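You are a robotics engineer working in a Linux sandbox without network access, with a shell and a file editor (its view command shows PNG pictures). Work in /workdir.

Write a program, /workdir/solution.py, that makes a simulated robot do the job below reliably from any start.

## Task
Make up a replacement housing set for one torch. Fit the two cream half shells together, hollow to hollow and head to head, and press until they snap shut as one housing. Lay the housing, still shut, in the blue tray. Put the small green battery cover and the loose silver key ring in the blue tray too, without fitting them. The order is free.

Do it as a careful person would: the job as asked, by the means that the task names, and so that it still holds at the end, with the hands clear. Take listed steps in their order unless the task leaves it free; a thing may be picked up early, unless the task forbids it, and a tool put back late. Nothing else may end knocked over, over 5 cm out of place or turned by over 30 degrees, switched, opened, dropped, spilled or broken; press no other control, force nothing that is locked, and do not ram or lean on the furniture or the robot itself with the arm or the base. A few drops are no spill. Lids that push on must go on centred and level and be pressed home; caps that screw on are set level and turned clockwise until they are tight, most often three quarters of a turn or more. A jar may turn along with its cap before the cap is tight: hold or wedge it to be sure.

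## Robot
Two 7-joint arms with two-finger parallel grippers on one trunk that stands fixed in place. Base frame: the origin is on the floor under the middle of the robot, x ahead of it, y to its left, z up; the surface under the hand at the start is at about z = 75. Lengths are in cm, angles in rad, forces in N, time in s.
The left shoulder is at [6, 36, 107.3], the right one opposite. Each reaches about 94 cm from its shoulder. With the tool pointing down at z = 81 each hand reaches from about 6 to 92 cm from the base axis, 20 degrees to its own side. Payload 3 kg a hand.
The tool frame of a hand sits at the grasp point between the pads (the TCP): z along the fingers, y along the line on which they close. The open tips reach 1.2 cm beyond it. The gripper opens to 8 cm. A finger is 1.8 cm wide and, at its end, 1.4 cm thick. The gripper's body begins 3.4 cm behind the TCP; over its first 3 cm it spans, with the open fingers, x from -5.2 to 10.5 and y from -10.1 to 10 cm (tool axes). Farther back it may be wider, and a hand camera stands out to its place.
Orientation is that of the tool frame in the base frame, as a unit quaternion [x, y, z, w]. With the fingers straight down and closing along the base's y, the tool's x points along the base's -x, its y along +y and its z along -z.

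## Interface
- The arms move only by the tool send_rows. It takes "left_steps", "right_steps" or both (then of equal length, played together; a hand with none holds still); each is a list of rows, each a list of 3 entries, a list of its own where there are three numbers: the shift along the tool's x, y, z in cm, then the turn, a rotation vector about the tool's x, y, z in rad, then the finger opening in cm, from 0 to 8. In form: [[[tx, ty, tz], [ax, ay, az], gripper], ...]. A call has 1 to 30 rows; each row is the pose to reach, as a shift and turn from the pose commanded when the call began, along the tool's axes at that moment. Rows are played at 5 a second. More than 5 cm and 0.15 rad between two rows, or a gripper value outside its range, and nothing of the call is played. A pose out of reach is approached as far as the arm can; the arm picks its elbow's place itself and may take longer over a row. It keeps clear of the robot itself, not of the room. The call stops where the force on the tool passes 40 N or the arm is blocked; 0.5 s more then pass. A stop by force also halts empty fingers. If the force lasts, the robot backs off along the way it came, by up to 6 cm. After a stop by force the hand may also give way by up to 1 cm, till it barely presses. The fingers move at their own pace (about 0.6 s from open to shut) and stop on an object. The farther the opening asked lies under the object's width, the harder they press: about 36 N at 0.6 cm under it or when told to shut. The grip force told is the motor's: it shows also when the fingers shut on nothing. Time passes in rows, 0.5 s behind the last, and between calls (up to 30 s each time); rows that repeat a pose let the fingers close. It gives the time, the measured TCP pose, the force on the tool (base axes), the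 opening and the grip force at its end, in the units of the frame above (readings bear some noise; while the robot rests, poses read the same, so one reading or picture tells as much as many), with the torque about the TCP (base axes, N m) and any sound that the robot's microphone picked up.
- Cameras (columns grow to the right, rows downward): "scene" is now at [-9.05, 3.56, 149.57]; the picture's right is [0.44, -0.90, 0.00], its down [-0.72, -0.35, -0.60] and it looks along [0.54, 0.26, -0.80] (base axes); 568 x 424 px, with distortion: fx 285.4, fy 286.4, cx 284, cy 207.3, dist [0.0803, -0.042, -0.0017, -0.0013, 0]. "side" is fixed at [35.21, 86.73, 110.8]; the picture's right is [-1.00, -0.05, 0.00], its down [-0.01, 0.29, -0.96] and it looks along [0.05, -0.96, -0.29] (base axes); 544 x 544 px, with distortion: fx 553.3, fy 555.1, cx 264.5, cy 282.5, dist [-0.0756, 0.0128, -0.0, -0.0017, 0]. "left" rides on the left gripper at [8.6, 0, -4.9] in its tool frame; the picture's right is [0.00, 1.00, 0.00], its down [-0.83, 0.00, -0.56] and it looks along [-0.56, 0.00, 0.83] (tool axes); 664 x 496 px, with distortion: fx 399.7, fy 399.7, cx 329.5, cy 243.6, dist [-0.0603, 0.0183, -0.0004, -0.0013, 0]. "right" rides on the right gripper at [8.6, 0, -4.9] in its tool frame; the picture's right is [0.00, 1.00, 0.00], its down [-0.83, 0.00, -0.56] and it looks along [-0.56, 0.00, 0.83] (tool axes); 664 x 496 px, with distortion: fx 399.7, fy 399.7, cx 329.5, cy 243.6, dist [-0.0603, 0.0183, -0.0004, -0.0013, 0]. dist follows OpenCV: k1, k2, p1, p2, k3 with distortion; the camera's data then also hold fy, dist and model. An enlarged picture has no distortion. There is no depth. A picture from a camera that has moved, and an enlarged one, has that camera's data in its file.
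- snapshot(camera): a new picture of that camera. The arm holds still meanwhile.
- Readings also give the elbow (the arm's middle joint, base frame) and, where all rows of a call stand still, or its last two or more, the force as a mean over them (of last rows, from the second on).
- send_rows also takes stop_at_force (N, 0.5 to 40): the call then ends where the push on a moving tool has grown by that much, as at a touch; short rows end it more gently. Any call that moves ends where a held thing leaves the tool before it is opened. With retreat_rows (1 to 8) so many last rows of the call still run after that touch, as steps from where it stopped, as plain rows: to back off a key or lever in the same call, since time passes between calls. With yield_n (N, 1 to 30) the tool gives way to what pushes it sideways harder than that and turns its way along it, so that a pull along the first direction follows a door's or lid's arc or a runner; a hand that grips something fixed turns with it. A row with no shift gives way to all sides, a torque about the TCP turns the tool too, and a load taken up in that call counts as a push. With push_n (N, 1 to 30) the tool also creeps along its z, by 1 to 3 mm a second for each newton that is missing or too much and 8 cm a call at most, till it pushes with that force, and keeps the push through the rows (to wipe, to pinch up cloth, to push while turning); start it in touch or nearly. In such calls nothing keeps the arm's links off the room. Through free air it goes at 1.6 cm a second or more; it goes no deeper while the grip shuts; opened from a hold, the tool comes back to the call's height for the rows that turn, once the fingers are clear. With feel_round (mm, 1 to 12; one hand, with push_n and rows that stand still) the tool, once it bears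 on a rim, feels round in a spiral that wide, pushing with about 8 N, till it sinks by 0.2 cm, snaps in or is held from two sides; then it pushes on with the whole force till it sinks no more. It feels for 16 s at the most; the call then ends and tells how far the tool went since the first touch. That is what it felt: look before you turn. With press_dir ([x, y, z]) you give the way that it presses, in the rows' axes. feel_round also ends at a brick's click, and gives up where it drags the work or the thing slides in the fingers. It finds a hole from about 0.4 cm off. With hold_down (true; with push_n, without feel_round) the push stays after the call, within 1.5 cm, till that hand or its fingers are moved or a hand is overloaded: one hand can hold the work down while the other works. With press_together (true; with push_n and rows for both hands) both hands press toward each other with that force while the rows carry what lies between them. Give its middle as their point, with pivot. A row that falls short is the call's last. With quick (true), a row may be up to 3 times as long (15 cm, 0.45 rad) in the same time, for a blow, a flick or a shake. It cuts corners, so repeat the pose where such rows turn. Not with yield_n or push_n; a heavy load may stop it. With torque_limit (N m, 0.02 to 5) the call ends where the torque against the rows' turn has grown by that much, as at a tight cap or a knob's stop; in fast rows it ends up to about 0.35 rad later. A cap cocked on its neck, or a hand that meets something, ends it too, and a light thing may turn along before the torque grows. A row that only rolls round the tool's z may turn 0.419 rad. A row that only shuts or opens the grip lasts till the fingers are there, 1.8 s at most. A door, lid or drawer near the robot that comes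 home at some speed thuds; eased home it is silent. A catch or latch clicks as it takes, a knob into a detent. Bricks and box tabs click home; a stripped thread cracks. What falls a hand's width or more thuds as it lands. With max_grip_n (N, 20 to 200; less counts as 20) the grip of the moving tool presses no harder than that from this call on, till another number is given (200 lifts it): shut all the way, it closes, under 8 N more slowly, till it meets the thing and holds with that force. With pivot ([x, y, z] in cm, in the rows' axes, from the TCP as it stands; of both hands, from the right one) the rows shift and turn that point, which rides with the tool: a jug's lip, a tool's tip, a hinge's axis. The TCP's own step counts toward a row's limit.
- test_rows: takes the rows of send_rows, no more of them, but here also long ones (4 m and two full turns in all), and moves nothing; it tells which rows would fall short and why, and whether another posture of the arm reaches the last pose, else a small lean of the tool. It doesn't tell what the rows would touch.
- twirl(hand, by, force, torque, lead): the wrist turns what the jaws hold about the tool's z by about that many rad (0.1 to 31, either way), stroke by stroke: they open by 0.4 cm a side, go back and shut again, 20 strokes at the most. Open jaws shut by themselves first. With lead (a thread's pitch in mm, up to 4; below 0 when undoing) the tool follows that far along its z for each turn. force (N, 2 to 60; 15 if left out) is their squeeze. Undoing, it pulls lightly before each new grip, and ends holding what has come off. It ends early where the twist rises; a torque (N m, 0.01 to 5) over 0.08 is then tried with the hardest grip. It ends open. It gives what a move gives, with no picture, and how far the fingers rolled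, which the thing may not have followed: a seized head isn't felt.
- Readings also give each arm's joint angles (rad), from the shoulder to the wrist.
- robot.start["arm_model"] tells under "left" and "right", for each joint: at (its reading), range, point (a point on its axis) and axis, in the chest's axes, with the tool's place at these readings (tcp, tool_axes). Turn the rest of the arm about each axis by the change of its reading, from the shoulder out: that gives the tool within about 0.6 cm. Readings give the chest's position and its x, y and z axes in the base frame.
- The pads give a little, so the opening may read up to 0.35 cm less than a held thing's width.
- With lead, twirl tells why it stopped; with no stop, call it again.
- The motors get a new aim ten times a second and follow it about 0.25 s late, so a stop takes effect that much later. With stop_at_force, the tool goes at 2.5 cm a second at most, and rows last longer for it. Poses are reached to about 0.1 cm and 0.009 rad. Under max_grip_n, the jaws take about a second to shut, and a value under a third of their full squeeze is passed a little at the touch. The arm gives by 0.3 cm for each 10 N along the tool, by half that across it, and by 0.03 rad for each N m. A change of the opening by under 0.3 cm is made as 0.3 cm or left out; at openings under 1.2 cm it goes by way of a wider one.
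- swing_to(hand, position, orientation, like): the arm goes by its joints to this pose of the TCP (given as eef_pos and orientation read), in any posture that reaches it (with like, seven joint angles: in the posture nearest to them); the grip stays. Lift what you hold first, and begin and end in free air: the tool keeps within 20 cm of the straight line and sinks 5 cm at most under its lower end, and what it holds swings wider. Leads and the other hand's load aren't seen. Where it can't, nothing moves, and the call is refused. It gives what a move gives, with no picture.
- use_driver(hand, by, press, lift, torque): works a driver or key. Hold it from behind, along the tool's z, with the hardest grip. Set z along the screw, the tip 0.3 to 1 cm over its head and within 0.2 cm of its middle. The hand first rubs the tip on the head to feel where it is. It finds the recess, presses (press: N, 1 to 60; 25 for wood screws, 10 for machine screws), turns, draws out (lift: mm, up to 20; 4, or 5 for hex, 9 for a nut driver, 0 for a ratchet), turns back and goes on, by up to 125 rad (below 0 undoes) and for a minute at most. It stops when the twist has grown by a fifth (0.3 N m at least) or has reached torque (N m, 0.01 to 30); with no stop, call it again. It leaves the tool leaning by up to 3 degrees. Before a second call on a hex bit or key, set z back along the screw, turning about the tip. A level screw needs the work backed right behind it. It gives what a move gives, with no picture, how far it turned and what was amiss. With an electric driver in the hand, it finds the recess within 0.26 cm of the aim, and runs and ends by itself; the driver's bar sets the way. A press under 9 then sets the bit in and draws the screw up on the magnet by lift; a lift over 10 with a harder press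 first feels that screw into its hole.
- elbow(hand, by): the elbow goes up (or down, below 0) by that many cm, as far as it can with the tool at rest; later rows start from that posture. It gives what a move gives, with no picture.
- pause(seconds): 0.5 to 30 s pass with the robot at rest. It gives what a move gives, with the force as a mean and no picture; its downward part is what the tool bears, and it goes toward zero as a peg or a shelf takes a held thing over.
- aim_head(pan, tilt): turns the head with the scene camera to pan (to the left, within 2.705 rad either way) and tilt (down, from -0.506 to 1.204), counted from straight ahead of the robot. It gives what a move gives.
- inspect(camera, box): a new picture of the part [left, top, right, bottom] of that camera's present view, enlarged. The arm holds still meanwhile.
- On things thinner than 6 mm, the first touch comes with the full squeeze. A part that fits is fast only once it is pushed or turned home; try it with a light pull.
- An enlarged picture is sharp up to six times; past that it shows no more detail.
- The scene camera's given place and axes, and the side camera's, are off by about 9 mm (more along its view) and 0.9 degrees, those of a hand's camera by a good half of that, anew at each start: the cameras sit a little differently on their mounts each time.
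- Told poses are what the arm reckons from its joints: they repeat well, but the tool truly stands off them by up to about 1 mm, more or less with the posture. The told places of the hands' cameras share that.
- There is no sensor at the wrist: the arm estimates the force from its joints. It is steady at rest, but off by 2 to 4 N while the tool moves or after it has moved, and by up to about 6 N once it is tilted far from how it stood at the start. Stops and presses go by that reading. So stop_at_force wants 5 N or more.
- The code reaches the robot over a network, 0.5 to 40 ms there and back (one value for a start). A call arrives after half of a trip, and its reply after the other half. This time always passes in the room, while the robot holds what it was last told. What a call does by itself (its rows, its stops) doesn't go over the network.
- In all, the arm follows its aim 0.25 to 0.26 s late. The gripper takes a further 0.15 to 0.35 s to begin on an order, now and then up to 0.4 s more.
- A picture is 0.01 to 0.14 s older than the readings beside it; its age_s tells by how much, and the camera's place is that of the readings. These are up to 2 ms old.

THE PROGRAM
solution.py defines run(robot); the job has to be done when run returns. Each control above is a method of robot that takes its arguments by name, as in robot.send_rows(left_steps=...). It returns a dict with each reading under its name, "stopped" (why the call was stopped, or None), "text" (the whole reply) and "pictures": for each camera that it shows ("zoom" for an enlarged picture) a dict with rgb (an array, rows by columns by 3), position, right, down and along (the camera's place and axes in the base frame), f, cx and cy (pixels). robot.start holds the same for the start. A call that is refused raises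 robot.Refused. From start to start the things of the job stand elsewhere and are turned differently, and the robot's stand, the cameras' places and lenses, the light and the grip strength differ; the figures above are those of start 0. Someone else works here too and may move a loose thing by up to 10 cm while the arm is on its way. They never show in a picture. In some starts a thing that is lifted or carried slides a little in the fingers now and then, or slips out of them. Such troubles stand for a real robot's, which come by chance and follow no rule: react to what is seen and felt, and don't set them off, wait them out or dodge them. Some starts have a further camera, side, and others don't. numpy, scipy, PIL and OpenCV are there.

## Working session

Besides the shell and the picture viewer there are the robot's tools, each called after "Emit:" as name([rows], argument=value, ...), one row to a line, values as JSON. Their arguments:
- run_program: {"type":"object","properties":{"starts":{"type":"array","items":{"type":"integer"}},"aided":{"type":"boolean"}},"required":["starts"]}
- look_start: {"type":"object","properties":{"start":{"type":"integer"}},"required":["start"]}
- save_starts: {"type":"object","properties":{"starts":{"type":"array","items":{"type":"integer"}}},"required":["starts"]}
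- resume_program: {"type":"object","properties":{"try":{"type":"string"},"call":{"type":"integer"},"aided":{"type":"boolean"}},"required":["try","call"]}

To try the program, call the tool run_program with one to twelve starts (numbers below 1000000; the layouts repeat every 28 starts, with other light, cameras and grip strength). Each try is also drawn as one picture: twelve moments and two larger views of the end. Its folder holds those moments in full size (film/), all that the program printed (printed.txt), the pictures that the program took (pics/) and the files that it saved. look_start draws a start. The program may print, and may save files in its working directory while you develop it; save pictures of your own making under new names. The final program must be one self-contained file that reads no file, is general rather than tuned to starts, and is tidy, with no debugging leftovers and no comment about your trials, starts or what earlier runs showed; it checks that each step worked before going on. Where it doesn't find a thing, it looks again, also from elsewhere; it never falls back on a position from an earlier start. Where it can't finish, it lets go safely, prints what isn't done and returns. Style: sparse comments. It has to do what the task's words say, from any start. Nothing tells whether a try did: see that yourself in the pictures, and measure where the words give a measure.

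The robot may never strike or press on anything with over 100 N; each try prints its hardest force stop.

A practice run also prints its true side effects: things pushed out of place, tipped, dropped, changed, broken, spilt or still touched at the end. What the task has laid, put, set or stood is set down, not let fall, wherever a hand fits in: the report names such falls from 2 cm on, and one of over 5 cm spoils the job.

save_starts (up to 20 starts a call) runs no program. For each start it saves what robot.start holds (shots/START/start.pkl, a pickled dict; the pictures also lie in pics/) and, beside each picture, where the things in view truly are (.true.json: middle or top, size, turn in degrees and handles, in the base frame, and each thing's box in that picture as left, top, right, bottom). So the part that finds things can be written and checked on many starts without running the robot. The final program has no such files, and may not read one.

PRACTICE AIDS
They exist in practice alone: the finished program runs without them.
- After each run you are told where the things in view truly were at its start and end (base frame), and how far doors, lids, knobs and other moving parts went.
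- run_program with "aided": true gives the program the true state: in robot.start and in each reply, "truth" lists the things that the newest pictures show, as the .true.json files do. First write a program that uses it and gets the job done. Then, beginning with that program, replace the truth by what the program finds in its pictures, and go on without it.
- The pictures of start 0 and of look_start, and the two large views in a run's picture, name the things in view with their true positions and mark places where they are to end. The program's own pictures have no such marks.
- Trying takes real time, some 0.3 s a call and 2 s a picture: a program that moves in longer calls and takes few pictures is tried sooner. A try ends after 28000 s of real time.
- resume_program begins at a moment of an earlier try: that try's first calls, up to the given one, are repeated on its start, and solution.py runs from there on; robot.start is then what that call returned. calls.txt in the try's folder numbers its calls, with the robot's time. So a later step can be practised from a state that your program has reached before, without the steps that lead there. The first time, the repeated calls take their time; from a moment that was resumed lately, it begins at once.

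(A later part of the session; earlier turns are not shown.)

```bash
cd /workdir; for s in 4 10; do echo "== $s"; grep -v '^    ' runs/030_start$s/log.txt | sed -n 3,200p | grep -v -E '^(fit lower|check|   [0-9])' | cut -c1-140 | head -$((s==4?26:60)); done
```

```text
== 4
fit upper [47.988 -3.108 75.021] [90.2  0.  -0. ] 1.0 ([47.8, -3.0, 75.7], 90.0, 0)
pick upper [47.933 -3.112 75.03 ] [90.1  0.   0. ] 0 0 ([47.8, -3.0, 75.7], 90.0, 0)
 touch [-0.003  0.011 -0.018] [0.7 2.7 2.2]
 grip [-0.033  0.031  0.072] [1.4 2.9 0.9] 6.27 31
lower lower [32.516 -1.09  76.236] [-61.2  -2.4  -2.9] 0.97 ([32.5, -0.9, 75.7], -61.0, 4)
  in hand 6.27 [0.123 0.041 0.011] [-0.  -0.2  0.1] 0.95
   touch [0.04 0.03 0.15] [-0.4  2.3  0. ] 6.27   the force on the tool changed by as muc
tray [43.878 13.344 75.054] [ 3. -0. -0.] 3.6 ([43.8, 13.5, 77.0], 98.0, 0)
 down 0.22 [0.1 1.9 0.5] 6.25
pick cover [ 55.825 -13.501  75.018] [130.8   0.    0. ] 0 0 ([55.6, -13.2, 75.2], -49.0, 0)
 touch [ 0.005  0.051 -0.008] [ 2.7  0.9 -1.8]
 grip [0.165 0.061 0.452] [ 2.4  2.7 -0.1] 0.0 69
TROUBLE the cover is not held 69 [ 55.99 -13.44  76.7 ]
pick cover [ 55.922 -13.427  75.018] [124.7   0.    0. ] 0 0 ([55.8, -13.1, 75.2], -56.0, 0)
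 touch [0.028 0.077 0.012] [-0.3  2.4  0.2]
 grip [0.128 0.127 0.462] [0.9 2.3 3.7] 0.0 82
TROUBLE the cover is not held 82 [ 56.05 -13.3   76.71]
pick cover [ 56.43  -13.306  75.018] [122.2   0.    0. ] 0 0 ([56.2, -13.0, 75.2], -58.0, 0)
 touch [ 0.06   0.016 -0.018] [2.6 1.6 2.5]
 grip [ 0.06   0.016 -0.018] [3.  1.8 2.2] 1.13 97
tray [43.878 13.344 75.054] [-3. -4.  0.] 4.2 ([43.8, 13.5, 77.0], 98.0, 0)
 down 0.1 [-0.1  0.7  0.2] 1.13
marks [ 54.388 -26.407  75.018] 0
pick ring [ 54.373 -26.378  75.018] [90.  0.  0.] 0 0 ([54.3, -26.3, 75.1], -47.0, 0)
 touch [-0.063 -0.012 -0.008] [2.4 1.8 0.9]
 grip [-0.073 -0.022 -0.008] [2.3 2.  0.8] 2.38 118
== 10
fit upper [58.032  1.969 75.005] [90.2 -0.   0. ] 0.96 ([57.8, 2.0, 75.7], 90.0, 0)
pick upper [58.01   1.944 74.997] [90.1  0.   0. ] 0 1 ([57.8, 2.0, 75.7], 90.0, 0)
 touch [ 0.03  -0.004  0.003] [-0.9  0.9  0.8]
 grip [ 0.02  -0.024  0.073] [-0.3  0.8  0.7] 6.24 32
lower lower [ 57.823 -27.424  76.199] [104.8  -2.5  -3. ] 0.99 ([57.7, -27.4, 75.7], 104.0, 4)
  in hand 6.24 [-0.075  0.023 -0.069] [-0.8 -0.2 -0.1] 1.0
   touch [0.23 0.19 1.71] [-1.1 -0.2  9.7] 2.77   the force on the tool changed by as muc
TROUBLE the upper is not held 43 [ 58.15 -27.24  79.3 ]
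fit upper [ 57.543 -28.642  76.785] [105.   -7.  -15.7] 0.68 ([57.2, -28.7, 76.9], 102.0, 22)
pick upper [ 57.543 -28.642  76.785] [105.   -7.  -15.7] 0 0 ([57.2, -28.7, 76.9], 102.0, 22)
 grip [0.127 0.022 1.933] [-1.9 -0.9 11.4] 2.13 54
TROUBLE the upper is not held 55 [ 57.53 -28.66  79.18]
fit upper [ 55.622 -28.899  76.693] [90.4 -7.  -8.2] 0.65 ([55.2, -28.9, 76.9], 88.0, 22)
pick upper [ 55.622 -28.899  76.693] [90.4 -7.  -8.2] 0 0 ([55.2, -28.9, 76.9], 88.0, 22)
 grip [0.138 0.059 1.913] [ 0.   0.7 12.2] 2.16 67
TROUBLE the upper is not held 68 [ 55.62 -28.91  78.98]
fit upper [ 52.288 -28.705  77.086] [105.2  -9.9   1.5] 0.56 ([52.0, -28.8, 77.0], 101.0, 21)
pick upper [ 52.288 -28.705  77.086] [105.2  -9.9   1.5] 0 0 ([52.0, -28.8, 77.0], 101.0, 21)
 grip [ 0.112 -0.005  1.823] [-3.  -1.5 12.5] 2.35 77
TROUBLE the upper is not held 78 [ 52.25 -28.76  79.15]
fit upper [ 50.5   -29.902  76.408] [128.7  -1.  -10.6] 0.84 ([50.1, -30.1, 76.9], 128.0, 22)
pick upper [ 50.5   -29.902  76.408] [128.7  -1.  -10.6] 0 1 ([50.1, -30.1, 76.9], 128.0, 22)
 grip [0.08  0.032 1.843] [-0.9 -1.4 10.3] 2.2 88
TROUBLE the upper is not held 89 [ 50.47 -29.95  79.18]
fit upper [ 49.402 -31.002  75.383] [ 99.6   2.1 -14.8] 0.8 ([49.0, -31.0, 76.0], 100.0, 14)
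pick upper [ 49.402 -31.002  75.383] [ 99.6   2.1 -14.8] 0 0 ([49.0, -31.0, 76.0], 100.0, 14)
TROUBLE stopped in row 14 (right hand): the force on the tool changed by as much as was asked; the commanded pose now lies on the row's line
fit upper [ 49.943 -31.501  75.406] [ 97.2   2.  -13.9] 0.8 ([49.6, -31.5, 76.0], 97.0, 15)
pick upper [ 49.943 -31.501  75.406] [ 97.2   2.  -13.9] 0 0 ([49.6, -31.5, 76.0], 97.0, 15)
 touch [ 0.074 -0.055  0.613] [ 0.1 -1.6  4.6]
TROUBLE the fingers did not reach the bench beside the upper 110 [ 49.96 -32.27  76.85]
fit upper [ 50.739 -31.254  75.547] [ 97.5   0.5 -19.9] 0.73 ([50.3, -31.3, 76.1], 98.0, 20)
pick upper [ 50.739 -31.254  75.547] [ 97.5   0.5 -19.9] 0 0 ([50.3, -31.3, 76.1], 98.0, 20)
TROUBLE stopped in row 14 (right hand): the force on the tool changed by as much as was asked; the commanded pose now lies on the row's line
fit upper [ 51.369 -31.327  75.529] [ 86.9   1.8 -20.2] 0.62 ([50.9, -31.3, 76.2], 87.0, 22)
pick upper [ 51.369 -31.327  75.529] [ 86.9   1.8 -20.2] 0 0 ([50.9, -31.3, 76.2], 87.0, 22)
 touch [ 0.009 -0.06   0.003] [ 0.4 -0.7  1.5]
 grip [-0.001 -0.05   0.113] [-0.5 -0.6  1.6] 2.81 133
 down 0.63 [-0.8 -0.8  4.2] 2.81
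fit upper [ 48.754 -30.018  74.996] [-70.5  -0.   -0. ] 1.0 ([48.7, -29.9, 75.7], -71.0, 0)
pick upper [ 48.77  -29.982  74.983] [-70.4  -0.   -0. ] 0 0 ([48.7, -29.9, 75.7], -71.0, 0)
 touch [-0.007 -0.007  0.003] [-0.6  0.9  2. ]
 grip [ 0.003 -0.017  0.093] [0.9 0.  1.2] 6.24 157
lower lower [ 53.707 -28.368  76.214] [62.9 -2.5 -3.3] 0.96 ([53.5, -28.3, 75.7], 63.0, 4)
  in hand 6.24 [-0.002 -0.122 -0.06 ] [-0.2 -0.   0.8] 0.97
   touch [-0.06 -0.02  0.05] [-0.2 -0.1  1.3] 6.24  : the force on the tool changed by as mu
tray [55.633 23.775 74.949] [-3. -2. -0.] 7.4 ([55.0, 23.5, 77.0], -119.0, 0)
 down 0.14 [-0.6  0.   1.6] 6.24
pick cover [ 65.779 -11.555  75.007] [-178.5    0.     0. ] 0 1 ([65.8, -11.5, 75.2], 2.0, 0)
 touch [ 0.001 -0.025  0.003] [0.1 0.1 1.3]
 grip [ 0.001 -0.015  0.003] [0.  0.  1.3] 1.12 191
TROUBLE stopped in row 9 (right hand): the held thing left the tool; the commanded pose is now the measured one 194 [50.44  1.15 80.84]
pick cover [53.131 -1.812 75.007] [-142.5    0.     0. ] 0 1 ([53.1, -1.7, 75.2], 38.0, 0)
 touch [-0.041  0.012  0.003] [ 0.8 -0.6  1.5]
 grip [-0.041  0.022  0.003] [ 0.7 -0.7  1.5] 1.12 208
tray [55.633 23.775 74.949] [ 0.  5. -0.] 8.3 ([55.0, 23.5, 77.0], -119.0, 0)
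 down 0.09 [-0.3 -0.8  1.3] 1.12
marks [ 73.539 -11.846  75.007] 0
pick ring [ 73.502 -11.852  75.007] [100.   0.   0.] 0 0 ([73.4, -11.8, 75.1], 145.0, 0)
 touch [-0.012 -0.018 -0.007] [ 0.3 -0.2  2. ]
```

```bash
cd /workdir; f(){ awk -v a=$2 -v b=$3 '$1>=a&&$1<=b' runs/030_start$1/trace.txt | sed -E 's/^([0-9]+ [0-9.]+ \[[^]]*\]) \[[^]]*\]/\1/' | cut -c1-125; echo; }; f 4 66 70; f 4 94 97; f 10 39 46; f 10 52 56; grep -v '^    ' runs/030_start14/log.txt | sed -n '/pick cover/,$p' | grep -v ^check | cut -c1-130; grep -E -B3 'not held' runs/030_start8/log.txt | cut -c1-130
```

```text
66 112.7 [ 55.8 -13.6  76.8] 2.76 [ 1.9  0.9 -1.4]
67 113.6 [ 55.9 -13.5  76.8] 2.76 [ 2.2  0.2 -1.8]
68 116.5 [ 55.8 -13.4  76.2] 2.76 [ 2.7  0.9 -1.8] stopped in row 12 (right hand): the force on the tool changed by as much a
69 118.9 [ 56.  -13.4  76.7] 0.0 [ 2.4  2.7 -0.1] stopped in row 4 (right hand): the held thing left the tool; the commanded 
70 120.2 [ 56.  -13.4  76.6] 0.6 [ 1.8  1.7 -1. ]

94 151.0 [ 56.4 -13.3  76.7] 2.79 [2.6 1.  2. ] stops so far: 1, the hardest at 40 N
95 151.9 [ 56.5 -13.3  76.7] 2.79 [1.7 0.5 2.9] stops so far: 1, the hardest at 40 N
96 154.8 [ 56.5 -13.3  76.2] 2.79 [2.6 1.6 2.5] stops so far: 1, the hardest at 40 N stopped in row 12 (right hand): the forc
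97 158.0 [ 56.5 -13.3  76.2] 1.13 [3.  1.8 2.2] stops so far: 1, the hardest at 40 N

39 66.6 [ 57.9 -27.4  78. ] 6.23 [ 1.2 -0.2  1.5]
40 67.5 [ 57.9 -27.4  78.1] 6.23 [-0.8  0.   1.2]
41 68.4 [ 57.9 -27.4  78. ] 6.23 [ 1.2 -0.5  1.4]
42 71.0 [ 58.2 -27.2  78.9] 3.84 [-0.1 -0.9  7.3] stopped in row 2 (right hand): the held thing left the tool; the commanded 
43 71.8 [ 58.2 -27.2  79.3] 2.77 [-1.1 -0.2  9.7] stopped in row 1 (right hand): the force on the tool changed by as much as 
44 74.0 [ 58.2 -27.2  79.5] 3.49 [ 0.3 -0.1  2.2]
45 75.1 [ 58.  -27.5  84.5] 3.49 [-0.9 -0.1  0.6]
46 75.8 [ 58.2 -27.2  85.1] 3.49 [-0.6 -0.1  1. ]

52 87.6 [ 57.6 -28.7  77.5] 4.89 [ 0.7 -1.3  1.5]
53 88.5 [ 57.6 -28.7  77.6] 4.89 [ 1.1 -1.3  1.7]
54 92.3 [ 57.7 -28.6  78.2] 2.13 [-1.9 -0.9 11.4]
55 93.8 [ 57.5 -28.7  79.2] 0.38 [0.6 0.  1.1] stopped in row 7 (right hand): the held thing left the tool; the commanded pos
56 95.1 [ 57.5 -28.7  79.2] 1.11 [1.3 0.1 1.2]

pick cover [61.041 12.166 74.99 ] [127.1   0.    0. ] 0 1 ([61.3, 12.1, 75.2], 127.0, 0)
 touch [0.019 0.064 0.02 ] [ 1.1 -0.1  0.1]
 grip [0.119 0.144 0.48 ] [ 0.7 -0.3  2.6] 0.0 79
TROUBLE the cover is not held 79 [61.16 12.31 76.7 ]
pick cover [61.246 11.856 74.99 ] [121.9   0.    0. ] 0 0 ([61.3, 12.0, 75.2], 122.0, 0)
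 touch [ 0.014 -0.026  0.02 ] [ 0.6 -0.6  0.5]
 grip [0.114 0.054 0.48 ] [-0.6 -0.7  1.3] 0.0 93
TROUBLE the cover is not held 93 [61.36 11.91 76.7 ]
pick cover [61.238 11.885 74.99 ] [114.   0.   0.] 0 0 ([61.3, 12.1, 75.2], 114.0, 0)
 touch [ 0.002 -0.015 -0.02 ] [-0.5 -1.  -0.1]
 grip [-0.008 -0.015 -0.02 ] [ 0.1 -0.7 -0.7] 1.1 104
tray [36.747 15.864 74.999] [ 2. -4. -0.] 16.4 ([34.2, 16.6, 77.0], -16.0, 0)
 down 0.02 [0.7 1.1 0.5] 1.1
TROUBLE the tray has moved 129 [38.76  1.01 96.03]
pick cover [61.082 11.809 74.99 ] [112.7   0.    0. ] 0 0 ([61.1, 12.0, 75.2], 113.0, 0)
 touch [ 0.008  0.071 -0.   ] [ 0.  -0.5  1.2]
 grip [-0.002  0.101  0.05 ] [ 0.7 -0.5  1.9] 1.1 144
TROUBLE stopped in row 12 (right hand): the held thing left the tool; the commanded pose is now the measured one 147 [34.54 11.04 
drag cover [35.941 10.835 74.99 ] [-0.15  -0.989  0.   ] 1.0902538651607263 ([36.0, 10.8, 75.6], 77.0, 173)
 on [-0.011  0.026  0.6  ] [-0.3  2.3  1.3]
drag cover [35.38  7.5  74.99] [0.258 0.966 0.   ] -0.010893974225689163 ([35.5, 7.4, 75.6], 76.0, 173)
 on [-0.067  0.047  0.56 ] [-1.3  0.3  2.8]
pick cover [36.24  10.567 74.99 ] [103.5   0.    0. ] 2 0 ([36.4, 10.5, 75.6], 104.0, 173)
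 touch [0.063 0.001 0.11 ] [ 0.7  0.4 -0.2]
 grip [0.063 0.001 0.11 ] [ 0.9  0.6 -0.5] 1.08 178
tray [34.053 16.486 75.002] [-2.  4. -0.] 20.6 ([34.2, 15.1, 77.0], -16.0, 0)
 down -0.02 [1.2 0.2 0.1] 1.1
marks [61.08  -4.906 74.99 ] 0
pick ring [61.159 -4.865 74.99 ] [30.  0.  0.] 0 0 ([61.2, -4.8, 75.1], -114.0, 0)
 touch [ 0.001 -0.075 -0.01 ] [ 0.1  1.2 -0.6]
 grip [ 0.011 -0.065 -0.01 ] [ 0.1  1.4 -0.7] 2.45 198
tray [34.053 16.486 75.002] [-4. -4.  0.] 13.3 ([34.1, 15.1, 77.0], -16.0, 0)
 down 0.14 [-0.8 -0.8 -0.3] 2.45
pick cover [ 64.67  -10.234  75.037] [-139.1    0.     0. ] 0 1 ([64.9, -10.0, 75.2], -140.0, 0)
 touch [-0.01   0.054 -0.027] [0.9 0.9 0.8]
 grip [-0.02   0.074  0.003] [1.1 1.  1.3] 1.12 109
TROUBLE the cover is not held 110 [ 64.58 -10.18  77.25]
```

```bash
cd /workdir; grep -E '^(tray|pick| down|lower)' runs/030_start14/log.txt | head -6 | cut -c1-130; awk '$1>=48&&$1<=108' runs/030_start14/trace.txt | sed -E 's/^([0-9]+ [0-9.]+ \[[^]]*\]) \[[^]]*\]/\1/; s/stops so far: 1, the hardest at 40 N//' | cut -c1-80 | awk 'NR<=24 || NR>=44'; ls runs/030_start14/pics | grep right.png | tr '\n' ' '
```

```text
pick upper [52.752  1.953 75.003] [90.  0.  0.] 0 0 ([52.8, 2.0, 75.7], 90.0, 0)
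lower lower [ 34.033 -11.579  76.215] [43.8 -2.5 -3.3] 0.98 ([34.1, -11.4, 75.7], 44.0, 4)
tray [36.747 15.864 74.999] [-3.  2.  0.] 17.6 ([34.2, 16.6, 77.0], -16.0, 0)
 down 0.17 [0.4 0.9 0.4] 6.25
pick cover [61.041 12.166 74.99 ] [127.1   0.    0. ] 0 1 ([61.3, 12.1, 75.2], 127.0, 0)
pick cover [61.246 11.856 74.99 ] [121.9   0.    0. ] 0 0 ([61.3, 12.0, 75.2], 122.0, 0)
48 83.1 [ 34.1 -11.5  78.9] 6.25 [ 0.1 -1.3 -0.9]
49 84.9 [ 34.1 -11.5  82.2] 6.25 [ 0.   0.2 -1.5]
50 88.1 [33.8 18.  82.2] 6.25 [-1.6 -0.2 -1.1]
52 90.2 [33.8 18.  78.3] 6.25 [ 0.1  0.3 -0.5]
53 92.2 [33.8 18.1 78. ] 6.25 [0.4 0.9 0.4] stopped in row 8 (right hand): the f
54 94.0 [33.8 18.  78. ] 6.95 [ 0.5  0.7 -0.8]
55 95.7 [33.8 18.  83. ] 6.95 [-0.3 -0.6 -0.7]
56 96.9 [33.8 18.  84. ] 7.96 [ 0.2 -0.8 -1.7]
57 99.9 [62.1  3.4 87.8] 7.96 [-0.4 -1.5 -0.3]
59 101.0 [62.8  2.9 83.4] 6.37 [0.9 0.8 1.4]
60 102.6 [62.8  2.7 79.3] 3.15 [ 0.7 -1.2 -0.8]
62 103.9 [62.8  2.7 79.3] 3.86 [ 0.5 -1.4 -0.7]
63 105.0 [62.7  2.7 85. ] 3.86 [ 0.9 -1.4 -2.2]
64 106.6 [62.8  2.7 85.1] 7.94 [ 0.7  0.  -1. ]
65 108.3 [62.2  3.2 87.8] 7.94 [ 0.1 -1.6  0.1]
67 113.1 [60.6 10.4 87.9] 7.94 [-0.1 -1.4  0.7]
68 114.8 [61.6 11.6 87.8] 7.94 [ 0.8 -2.2  0. ]
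70 116.4 [61.2 12.  83.3] 5.55 [-0.5  0.2 -0.5]
71 117.9 [61.  12.  79.4] 2.75 [-0.1 -0.8 -0.4]
73 119.7 [61.1 12.2 76.7] 2.75 [-1.1 -1.9 -0.5]
74 120.6 [61.1 12.2 76.7] 2.75 [-1.5 -0.7 -1.1]
75 121.5 [61.  12.2 76.8] 2.75 [ 0.1 -0.8 -0.8]
76 122.5 [61.1 12.1 76.7] 2.75 [-1.1  1.2 -0.7]
77 123.4 [61.1 12.2 76.7] 2.75 [ 0.2 -0.1  0. ]
100 159.9 [61.2 11.9 79.4] 3.21 [ 1.4  0.1 -0.2]
102 161.6 [61.3 11.9 76.8] 2.81 [0.6 0.9 0.5]
103 164.6 [61.2 11.9 76.2] 2.81 [-0.5 -1.  -0.1] stopped in row 12 (right hand):
104 167.7 [61.2 11.9 76.2] 1.1 [ 0.1 -0.7 -0.7]
105 169.6 [61.3 11.9 77.8] 1.1 [ 0.4 -1.2  0. ]
106 171.2 [61.2 11.8 80.7] 1.1 [ 0.1 -0.3 -1.8]
107 174.0 [38.6 11.8 80.8] 1.1 [ 1.   0.4 -0.8]
000_right.png 005_right.png 007_right.png 010_right.png 012_right.png 014_right.png 017_right.png 019_right.png 022_right.png 025_right.png 028_right.png 063_right.png 072_right.png 081_right.png 085_right.png 103_right.png 120_right.png 131_right.png 144_right.png 146_right.png 149_right.png 151_right.png 153_right.png 155_right.png 161_right.png 181_right.png 191_right.png 201_right.png 221_right.png 237_right.png 244_right.png 
```

```bash
cd /workdir; wc -l src/*.py dev/hooks.py; cat dev/mk.sh; cat src/a_model.py src/b_geom.py
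```

```text
  101 src/a_model.py
  297 src/b_geom.py
  121 src/c_arm.py
  206 src/d_find.py
  634 src/e_job.py
   27 dev/hooks.py
 1386 total
cd /workdir; cat src/[a-e]_*.py dev/hooks.py "$@" > solution.py; python3 -m py_compile solution.py
"""Snap two torch half shells together; lay housing, battery cover and key ring in the blue tray."""
import collections
import contextlib
import itertools

import cv2
import numpy as np
from scipy.interpolate import CubicSpline
from scipy.optimize import least_squares
from scipy.spatial import cKDTree
from scipy.spatial.transform import Rotation as Rot

UP = np.array([0.0, 0.0, 1.0])
CAM_AT = np.array([8.6, 0.0, -4.9])
CAM_ALONG = np.array([-0.5625, 0.0, 0.8268])
OVERHEAD = 0.597  # lean of the tool that points its camera straight down
TIP = 1.23
CREAM, BRIGHT, BLUE = (-0.45, 1.4, -0.5), (-0.2, 0.3, 0.4), (-1.0, 0.0, 1.0)  # weights of red, green and blue
BENCH_HUE = np.array([0.99, 1.0, 1.095])
FINE = (0.4, 0.3, 0.2, 0.1, 0.06, 0.05)
COARSE = (0.7,) + FINE
SHOULDER = {'right': np.array([6.0, -36.0, 107.3]), 'left': np.array([6.0, 36.0, 107.3])}

# Outside of a half shell (x to the head, y to the handle, parting plane z = 0):
# radii in 0.1 mm, ring by ring from the tail, each ring from the handle side over the back.
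TAIL_ANGLES = np.radians([2, 15, 30, 45, 60, 75, 90])
STATIONS = [-1.7, -1.3, -0.9, -0.5, -0.15, 0.15, 0.4, 0.6, 0.8, 1.0, 1.25, 1.5, 1.8, 2.2, 2.6, 2.95, 3.13]
RADII = np.array([
    [151, 151, 151, 151, 151, 151, 151, 151, 151, 151, 151, 151, 151],
    [153, 153, 152, 150, 149, 147, 146, 145, 146, 146, 147, 147, 146],
    [160, 158, 154, 149, 142, 137, 135, 135, 137, 140, 143, 144, 145],
    [164, 162, 154, 144, 133, 126, 123, 123, 127, 132, 138, 142, 142],
    [168, 165, 154, 139, 126, 118, 114, 115, 120, 127, 135, 140, 140],
    [171, 168, 155, 134, 123, 114, 111, 112, 117, 125, 135, 139, 138],
    [179, 175, 159, 135, 122, 113, 111, 113, 120, 128, 139, 137, 131],
    [184, 180, 163, 137, 122, 113, 111, 115, 124, 132, 144, 136, 126],
    [185, 181, 164, 137, 122, 113, 111, 116, 125, 133, 144, 136, 125],
    [183, 179, 163, 137, 121, 112, 110, 114, 123, 131, 143, 137, 127],
    [178, 173, 158, 134, 120, 111, 108, 111, 118, 127, 138, 137, 131],
    [170, 165, 150, 130, 117, 108, 105, 106, 112, 119, 131, 134, 132],
    [162, 154, 141, 124, 111, 105, 102, 103, 105, 112, 121, 126, 127],
    [148, 142, 130, 115, 106, 103, 101, 102, 102, 104, 110, 114, 115],
    [131, 126, 116, 108, 104, 103, 102, 102, 101, 101, 102, 103, 104],
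    [115, 113, 110, 108, 107, 107, 106, 105, 104, 104, 103, 103, 103],
    [115, 116, 114, 114, 113, 113, 112, 111, 110, 109, 109, 109, 109],
    [122, 123, 122, 121, 120, 120, 119, 118, 118, 117, 117, 116, 117],
    [129, 129, 128, 127, 127, 125, 124, 125, 124, 123, 123, 123, 123],
    [131, 131, 130, 130, 129, 128, 128, 127, 127, 126, 126, 125, 125],
    [133, 133, 132, 131, 131, 130, 129, 129, 128, 127, 127, 127, 126],
    [134, 135, 133, 133, 132, 131, 131, 131, 130, 130, 129, 129, 128],
    [134, 133, 133, 133, 132, 131, 130, 129, 128, 127, 127, 127, 126]]) / 100
HATCH = (-2.0, -0.15, 0.43)  # battery opening: from x, to x, height


def shell_surface():
    rings, spokes = RADII.shape
    u = np.linspace(0, rings - 1, 4 * rings - 3)
    a = np.linspace(0, np.pi, 4 * spokes - 3)
    r = CubicSpline(np.arange(rings), RADII)(u)
    r = CubicSpline(np.linspace(0, np.pi, spokes), r, axis=1)(a)
    polar = np.interp(u, np.arange(len(TAIL_ANGLES)), TAIL_ANGLES)[:, None]
    x = np.interp(u, len(TAIL_ANGLES) - 1 + np.arange(len(STATIONS)), STATIONS)[:, None]
    out = np.stack(np.broadcast_arrays(-np.cos(polar), np.sin(polar) * np.cos(a), np.sin(polar) * np.sin(a)), -1)
    mesh = np.stack(np.broadcast_arrays(x, -0.15 + 0 * a, 0.0), -1) + out * r[..., None]
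    for ring in mesh:
        if HATCH[0] < ring[-1, 0] < HATCH[1]:
            k = np.flatnonzero((ring[:, 1] < -0.5) & (ring[:, 2] < HATCH[2]))[0]
            ring[k:] = ring[k] + (ring[k - 1] - ring[k]) * (HATCH[2] - ring[k, 2]) / (ring[k - 1, 2] - ring[k, 2])
    lip = mesh[-1:] - 0.17 * out[-1:]
    return np.concatenate([mesh, lip, lip])


def away_from_notches(points):
    x, y, z = points[..., 0], points[..., 1], abs(points[..., 2])
    hatch = (np.minimum(abs(x - HATCH[0]), abs(x - HATCH[1])) < 0.15) & (y < -0.5) & (z < 0.5)
    eyelet = (abs(x + 3.2) < 0.3) & (abs(y + 0.1) < 0.28) & (z < 0.22)
    button = (x > 0.1) & (x < 1.0) & (y > 0.4) & (z < 0.35)
    screw = (x > -2.8) & (x < -2.45) & (y < -0.5) & (z < 0.15)
    return ~(hatch | eyelet | button | screw)


UPPER = shell_surface()
LOWER = UPPER * [1, 1, -1]
HOUSING = np.concatenate([UPPER, LOWER[:, ::-1], UPPER[:, :1]], axis=1)

TRAY_OUTSIDE, TRAY_RIM, TRAY_INSIDE = np.array([(7.8, 9.8), (7.25, 9.25), (6.6, 8.6)])
TRAY_HEIGHT, TRAY_FLOOR = 4.0, 0.3
RING_RADIUS = 1.17
CUP_PITCH, CUP_RESTS = -0.044, [(-0.056, 1.2), (-0.384, 1.2)]  # a half lying hollow up: its rolls and heights at rest


def box_outline(half, z=0.0, count=12):
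    s = np.linspace(-1, 1, count + 1)[:-1] + 1 / count
    one = np.ones(count)
    xy = np.vstack([np.c_[one, s], np.c_[-s, one], np.c_[-one, -s], np.c_[s, -one]]) * half
    return np.c_[xy, np.full(len(xy), z)]


TRAY = np.array([box_outline(TRAY_OUTSIDE - 0.3, 0.0, 30), box_outline(TRAY_OUTSIDE, TRAY_HEIGHT, 30)])
SHELL_OUTLINE = np.r_[UPPER[::-1, 0], UPPER[:, -1]]
HANDLE_HOLE = np.array([(-0.85 + np.cos(a), 0.8 + 0.3 * np.sin(a), 0) for a in np.arange(0, 6.2, 0.4)])

def turn(axes, angles):
    return Rot.from_euler(axes, angles).as_matrix()


def hand_down(yaw, lean=0.0):
    """Fingers down; at yaw 0 the camera is on the robot's side, and a lean lifts the camera."""
    return turn('z', yaw) @ np.diag([-1.0, 1.0, -1.0]) @ turn('y', lean)


def heading(v):
    return np.arctan2(v[1], v[0])


def along(yaw):
    return np.array([np.cos(yaw), np.sin(yaw), 0.0])


def wrap(a):
    return (a + np.pi) % (2 * np.pi) - np.pi


def at_height(p, z):
    return np.array([p[0], p[1], z], float)


def flat_distance(a, b):
    return np.linalg.norm(np.asarray(a)[..., :2] - np.asarray(b)[..., :2], axis=-1)


def box_distance(points, half, middle=(0, 0)):
    outside = abs(points[..., :2] - middle) - half
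    return np.linalg.norm(np.maximum(outside, 0), axis=-1) + np.minimum(outside.max(-1), 0)


def angle_between(a, b):
    return Rot.from_matrix(a.T @ b).magnitude()


def colour_cast(rgb):
    """The camera's gain in each colour, from the dark film of the bench."""
    pixels = rgb.reshape(-1, 3) + 0.5
    low, high = np.percentile(pixels[:, 1], [15, 45])
    dark = pixels[(pixels[:, 1] >= low) & (pixels[:, 1] <= high)]
    return np.clip(np.median(dark / dark[:, 1:2], axis=0) / BENCH_HUE, 0.88, 1.12)


class View:
    """A picture with its camera; mount is the camera's shift and turn from its told place."""

    def __init__(self, pic, mount, cast):
        rgb = np.float32(pic['rgb'])
        self.rgb = np.minimum(rgb / np.where(rgb > 250, 1, cast), 255).astype(np.float32)
        self.told = np.array(pic['position'], float)
        u, _, vt = np.linalg.svd(np.array([pic['right'], pic['down'], pic['along']], float).T)
        self.told_axes = u @ vt
        self.K = np.array([[pic['f'], 0, pic['cx']], [0, pic.get('fy', pic['f']), pic['cy']], [0, 0, 1.0]])
        self.dist = np.array(pic.get('dist', np.zeros(5)), float)
        self.clear = np.ones(self.rgb.shape[:2], np.uint8)
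        self.remount(mount)

    def remount(self, mount):
        self.c = self.told + self.told_axes @ mount[:3]
        self.R = self.told_axes @ Rot.from_rotvec(mount[3:6]).as_matrix()

    def project(self, points):
        q = (np.asarray(points, float) - self.c) @ self.R
        z = np.maximum(q[..., 2], 1e-3)
        x, y = q[..., 0] / z, q[..., 1] / z
        k1, k2, p1, p2, k3 = self.dist
        r2 = np.minimum(x * x + y * y, 2.0)
        g = 1 + r2 * (k1 + r2 * (k2 + r2 * k3))
        u = x * g + 2 * p1 * x * y + p2 * (r2 + 2 * x * x)
        v = y * g + p1 * (r2 + 2 * y * y) + 2 * p2 * x * y
        return np.stack([self.K[0, 0] * u + self.K[0, 2], self.K[1, 1] * v + self.K[1, 2]], -1)

    def on_plane(self, uv, z):
        uv = np.asarray(uv, float).reshape(-1, 1, 2)
        n = cv2.undistortPointsIter(uv, self.K, self.dist, None, None, (3, 20, 1e-6)).reshape(-1, 2)
        d = np.c_[n, np.ones(len(n))] @ self.R.T
        return self.c + d * ((z - self.c[2]) / np.minimum(d[:, 2], -1e-3))[:, None]

    def scale(self, point):
        return self.K[0, 0] / np.linalg.norm(point - self.c)

    def inside(self, uv, margin=2):
        h, w = self.rgb.shape[:2]
        return ((uv > margin) & (uv < [w - 1 - margin, h - 1 - margin])).all(-1)

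    def sample(self, points, image):
        uv = self.project(points).astype(np.float32)
        return cv2.remap(image, uv[..., 0], uv[..., 1], cv2.INTER_LINEAR), self.inside(uv)

    def hide_hand(self, hand, gap, loaded):
        inner, wide = (0, 2.0) if loaded else (gap / 2 - 0.25, 1.3)
        tip = 2.8 if loaded else 1.5
        profile = [(inner, tip), (gap / 2 + 1.7, 1.5), (gap / 2 + 2.9, -2.0), (gap / 2 + 2.9, -3.4), (inner, -3.4)]
        for side in (-1, 1):
            corners = hand.place([(x, side * y, z) for x in (-wide, wide) for y, z in profile])
            cv2.fillConvexPoly(self.clear, cv2.convexHull(self.project(corners).astype(np.int32)), 0)

    def plan(self, z, step, centre=None, half=None):
        """The picture drawn onto a level plane: grid, colours, and where it was seen."""
        if centre is None:
            centre = self.on_plane(self.K[:2, 2], z)[0]
            half = min(0.9 * np.linalg.norm(centre - self.c), 40)
        grid = plane_grid(centre, half, step, z)
        blur = 0.4 * step * self.scale(at_height(centre, z))
        rgb, seen = self.sample(grid, cv2.GaussianBlur(self.rgb, (0, 0), blur))
        steep = flat_distance(grid, self.c) < 1.8 * (self.c[2] - z)
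        return grid, rgb, seen & steep & (self.sample(grid, self.clear)[0] > 0)


def plane_grid(centre, half, step, z):
    a = np.arange(-half, half + step / 2, step)
    x, y = np.meshgrid(centre[0] + a, centre[1] + a, indexing='ij')
    return np.dstack([x, y, np.full_like(x, z)])


def disc(radius):
    return cv2.getStructuringElement(cv2.MORPH_ELLIPSE, (2 * int(round(radius)) + 1,) * 2)


def grow(mask, radius):
    return cv2.dilate(mask.astype(np.uint8), disc(radius)) > 0


def bench_print(view):
    """The bench's lettering, free of gloss, and a mask of what is not bench."""
    r, g, b = cv2.split(view.rgb)
    other = (view.rgb.min(2) > 150) | (g > 175) | (g - r > 22) | (b - r > 50) | (r - g > 90) | (view.clear == 0)
    return r - b, grow(other, 3).astype(np.float32)


def match_print(a, b, centre, z, search, step=0.07, win=20):
    grid = plane_grid(centre, 18, step, z)
    maps = []
    for view in (a, b):
        ink, other = bench_print(view)
        image, seen = view.sample(grid, ink)
        image = cv2.GaussianBlur(image, (0, 0), 1.0)
        near = np.linalg.norm(grid - view.c, axis=2) < 45
        maps.append((image - cv2.GaussianBlur(image, (0, 0), 7), seen & near & (view.sample(grid, other)[0] < 0.01)))
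    (first, free_a), (second, free_b) = maps
    s = int(search / step)
    e = win + s + 1
    usable = np.zeros(first.shape, np.uint8)
    usable[e:-e, e:-e] = cv2.erode((free_a & free_b).astype(np.uint8), np.ones((2 * win + 1,) * 2))[e:-e, e:-e]
    corners = cv2.goodFeaturesToTrack(first, 80, 0.05, 16, mask=usable, blockSize=15)
    found = []
    for x, y in [] if corners is None else corners.reshape(-1, 2).astype(int):
        m = cv2.matchTemplate(second[y - win - s:y + win + s + 1, x - win - s:x + win + s + 1],
                              first[y - win:y + win + 1, x - win:x + win + 1], cv2.TM_CCOEFF_NORMED)
        _, top, _, (i, j) = cv2.minMaxLoc(m)
        if top < 0.8 or not (0 < i < 2 * s and 0 < j < 2 * s):
            continue
        n = m[j - 1:j + 2, i - 1:i + 2].astype(float)
        mixed = (n[2, 2] + n[0, 0] - n[2, 0] - n[0, 2]) / 4
        bend = np.array([[n[2, 1] - 2 * top + n[0, 1], mixed], [mixed, n[1, 2] - 2 * top + n[1, 0]]])
        d = -np.linalg.pinv(bend) @ [(n[2, 1] - n[0, 1]) / 2, (n[1, 2] - n[1, 0]) / 2]
        if abs(d).max() < 1:
            shift = step * np.array([j - s + d[0], i - s + d[1], 0])
            found.append(np.r_[a.project(grid[y, x]), b.project(grid[y, x] + shift)])
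    return np.array(found).reshape(-1, 4)


def calibrate(views, bench):
    """The mount and bench height at which all views of the lettering agree, and the number of matches."""
    guess = np.r_[np.zeros(6), bench]
    spread = np.array([0.5, 0.5, 0.5, 0.01, 0.01, 0.01, 0.3])
    x, count = guess, 0
    for search in (1.8, 0.35):
        for view in views:
            view.remount(x)
        spots = [view.on_plane(view.K[:2, 2] - [0, 30], x[6])[0] for view in views]
        pairs = [(views[i], views[j], match_print(views[i], views[j], (spots[i] + spots[j]) / 2, x[6], search))
                 for i, j in itertools.combinations(range(len(views)), 2) if flat_distance(spots[i], spots[j]) < 24]
        pairs = [pair for pair in pairs if len(pair[2]) > 3]

        def misfit(x):
            for view in views:
                view.remount(x)
            gaps = [(a.on_plane(m[:, :2], x[6]) - b.on_plane(m[:, 2:], x[6]))[:, :2].ravel() for a, b, m in pairs]
            return np.concatenate(gaps + [0.02 * (x - guess) / spread])

        x = least_squares(misfit, x, loss='soft_l1', f_scale=0.02, x_scale=spread).x
        count = np.sum(abs(misfit(x)[:-7]) < 0.05) // 2
    return x[:6], x[6], count


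def silhouette(view, mesh, count=240):
    """Vertices on the outline of a mesh in a view, with the outward normals in the picture."""
    uv = view.project(mesh)
    flat = uv.reshape(-1, 2)
    q = (uv - flat.min(0)) * 300 / np.ptp(flat, axis=0).max() + 10
    mask = np.zeros((320, 320), np.uint8)
    c = (q[::2, ::2] * 16).round().astype(np.int32)
    for quad in np.stack([c[:-1, :-1], c[1:, :-1], c[1:, 1:], c[:-1, 1:]], 2).reshape(-1, 4, 2):
        cv2.fillConvexPoly(mask, quad, 255, 8, 4)
    border = max(cv2.findContours(mask, cv2.RETR_EXTERNAL, cv2.CHAIN_APPROX_NONE)[0], key=len)[:, 0].astype(float)
    tangent = sum(np.roll(border, -d, 0) - np.roll(border, d, 0) for d in (2, 3, 4, 5))
    normal = np.c_[-tangent[:, 1], tangent[:, 0]] / (np.linalg.norm(tangent, axis=1)[:, None] + 1e-9)
    pick = np.linspace(0, len(border) - 1, count).astype(int)
    border, normal, q = border[pick], normal[pick], q.reshape(-1, 2)
    distance, near = cKDTree(q).query(border, 12)
    outward = np.einsum('ijk,ik->ij', q[near] - border[:, None], normal)
    best = np.arange(count), (outward - 0.02 * distance ** 2).argmax(1)
    keep = (distance[best] < 4) & (outward[best] > -1.5)
    index, first = np.unique(near[best][keep], return_index=True)
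    return index, normal[keep][first]


def rim(view, mesh):
    """As silhouette, for the rim of a shell that lies hollow up."""
    ids = np.arange(mesh[..., 0].size).reshape(mesh.shape[:2])[:-2]
    index = np.r_[ids[::-1, 0], ids[:, -1]]
    uv = view.project(mesh.reshape(-1, 3)[index])
    tangent = np.gradient(uv, axis=0)
    normal = np.c_[-tangent[:, 1], tangent[:, 0]] / (np.linalg.norm(tangent, axis=1)[:, None] + 1e-9)
    return index, normal * np.sign(np.sum(normal * (uv - uv.mean(0))))


def walls(view, mesh):
    """As silhouette, for a box given by the points along its foot and along its top."""
    foot, top = mesh
    run = np.roll(top, -1, 0) - np.roll(top, 1, 0)
    outward = np.cross(run / np.linalg.norm(run, axis=1)[:, None], UP)
    index = np.arange(len(top)) + len(top) * (np.sum((view.c - top) * np.cross(run, top - foot), 1) < 0)
    points = mesh.reshape(-1, 3)[index]
    uv = view.project(points)
    tangent = view.project(points + 0.01 * run) - uv
    normal = np.c_[-tangent[:, 1], tangent[:, 0]] / (np.linalg.norm(tangent, axis=1)[:, None] + 1e-9)
    return index, normal * np.sign(np.sum(normal * (view.project(points + 0.01 * outward) - uv), 1))[:, None]


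def find_edges(image, uv, normal, reach):
    """Offset along each normal to the image's steepest fall, and the height of that fall."""
    s = np.arange(-int(reach) - 3, int(reach) + 4)
    lines = (uv[:, None] + s[None, :, None] * normal[:, None]).astype(np.float32)
    values = cv2.remap(image, lines[..., 0], lines[..., 1], cv2.INTER_LINEAR, borderMode=cv2.BORDER_REPLICATE)
    fall, s = values[:, :-2] - values[:, 2:], s[1:-1]
    i, j = np.arange(len(fall)), (fall * np.exp(-0.5 * (s / (1.2 * reach)) ** 2))[:, 1:-1].argmax(1) + 1
    a, b, c = fall[i, j - 1], fall[i, j], fall[i, j + 1]
    return s[j] + np.clip(0.5 * (a - c) / np.minimum(a - 2 * b + c, -1e-3), -1, 1), b


class Pose:
    def __init__(self, R, t, score=0.0):
        self.R, self.t, self.score = R, np.array(t, float), score

    def place(self, points):
        return np.asarray(points, float) @ self.R.T + self.t

    def local(self, points):
        return (np.asarray(points, float) - self.t) @ self.R

    def __matmul__(self, other):
        return Pose(self.R @ other.R, self.place(other.t), other.score)

    def inverse(self):
        return Pose(self.R.T, -self.R.T @ self.t)


def fit_pose(view, mesh, guess, spread, edge=silhouette, hidden=None, tint=CREAM, reaches=FINE):
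    """Draws the mesh's outline onto the pictures' edges; the score is the share of it that fits.

    spread: how far the guess may be off in x, y, z and about the part's own axes.
    """
    R, t, score = guess.R, guess.t, 0.0
    image = cv2.GaussianBlur(view.rgb @ np.float32(tint), (0, 0), 1.0)
    plain = away_from_notches(mesh).ravel()
    stiffness = np.diag((0.05 / np.array(spread, float)) ** 2)
    for reach in reaches:
        world = mesh @ R.T + t
        index, normal = edge(view, world)
        points = world.reshape(-1, 3)[index]
        clear, inside = view.sample(points[None], view.clear)
        use = plain[index] & inside[0] & (clear[0] > 0)
        if hidden is not None:
            use &= ~hidden(points)
        if use.sum() < 20:
            return Pose(R, t)
        points, normal, scale = points[use], normal[use], view.scale(t)
        uv = view.project(points)
        e, strength = find_edges(image, uv, normal, max(reach * scale, 1.5))
        slope = np.stack([((view.project(points + 0.01 * a) - uv) * normal).sum(1) for a in np.eye(3)], 1)
        slope, e = slope / (0.01 * scale), e / scale
        J = np.c_[slope, np.cross(points - t, slope) @ R]
        drift = np.r_[t - guess.t, Rot.from_matrix(guess.R.T @ R).as_rotvec()]
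        x = np.zeros(6)
        for _ in range(5):
            w = np.clip(strength / 12, 0, 1) / (1 + ((e - J @ x) / (reach / 3)) ** 2)
            x = np.linalg.solve(J.T @ (J * w[:, None]) + stiffness, J.T @ (w * e) - stiffness @ drift)
        t, R = t + x[:3], R @ Rot.from_rotvec(x[3:]).as_matrix()
        score = np.mean((abs(e - J @ x) < 0.6 * reach) & (strength > 5))
    return Pose(R, t, score)
```

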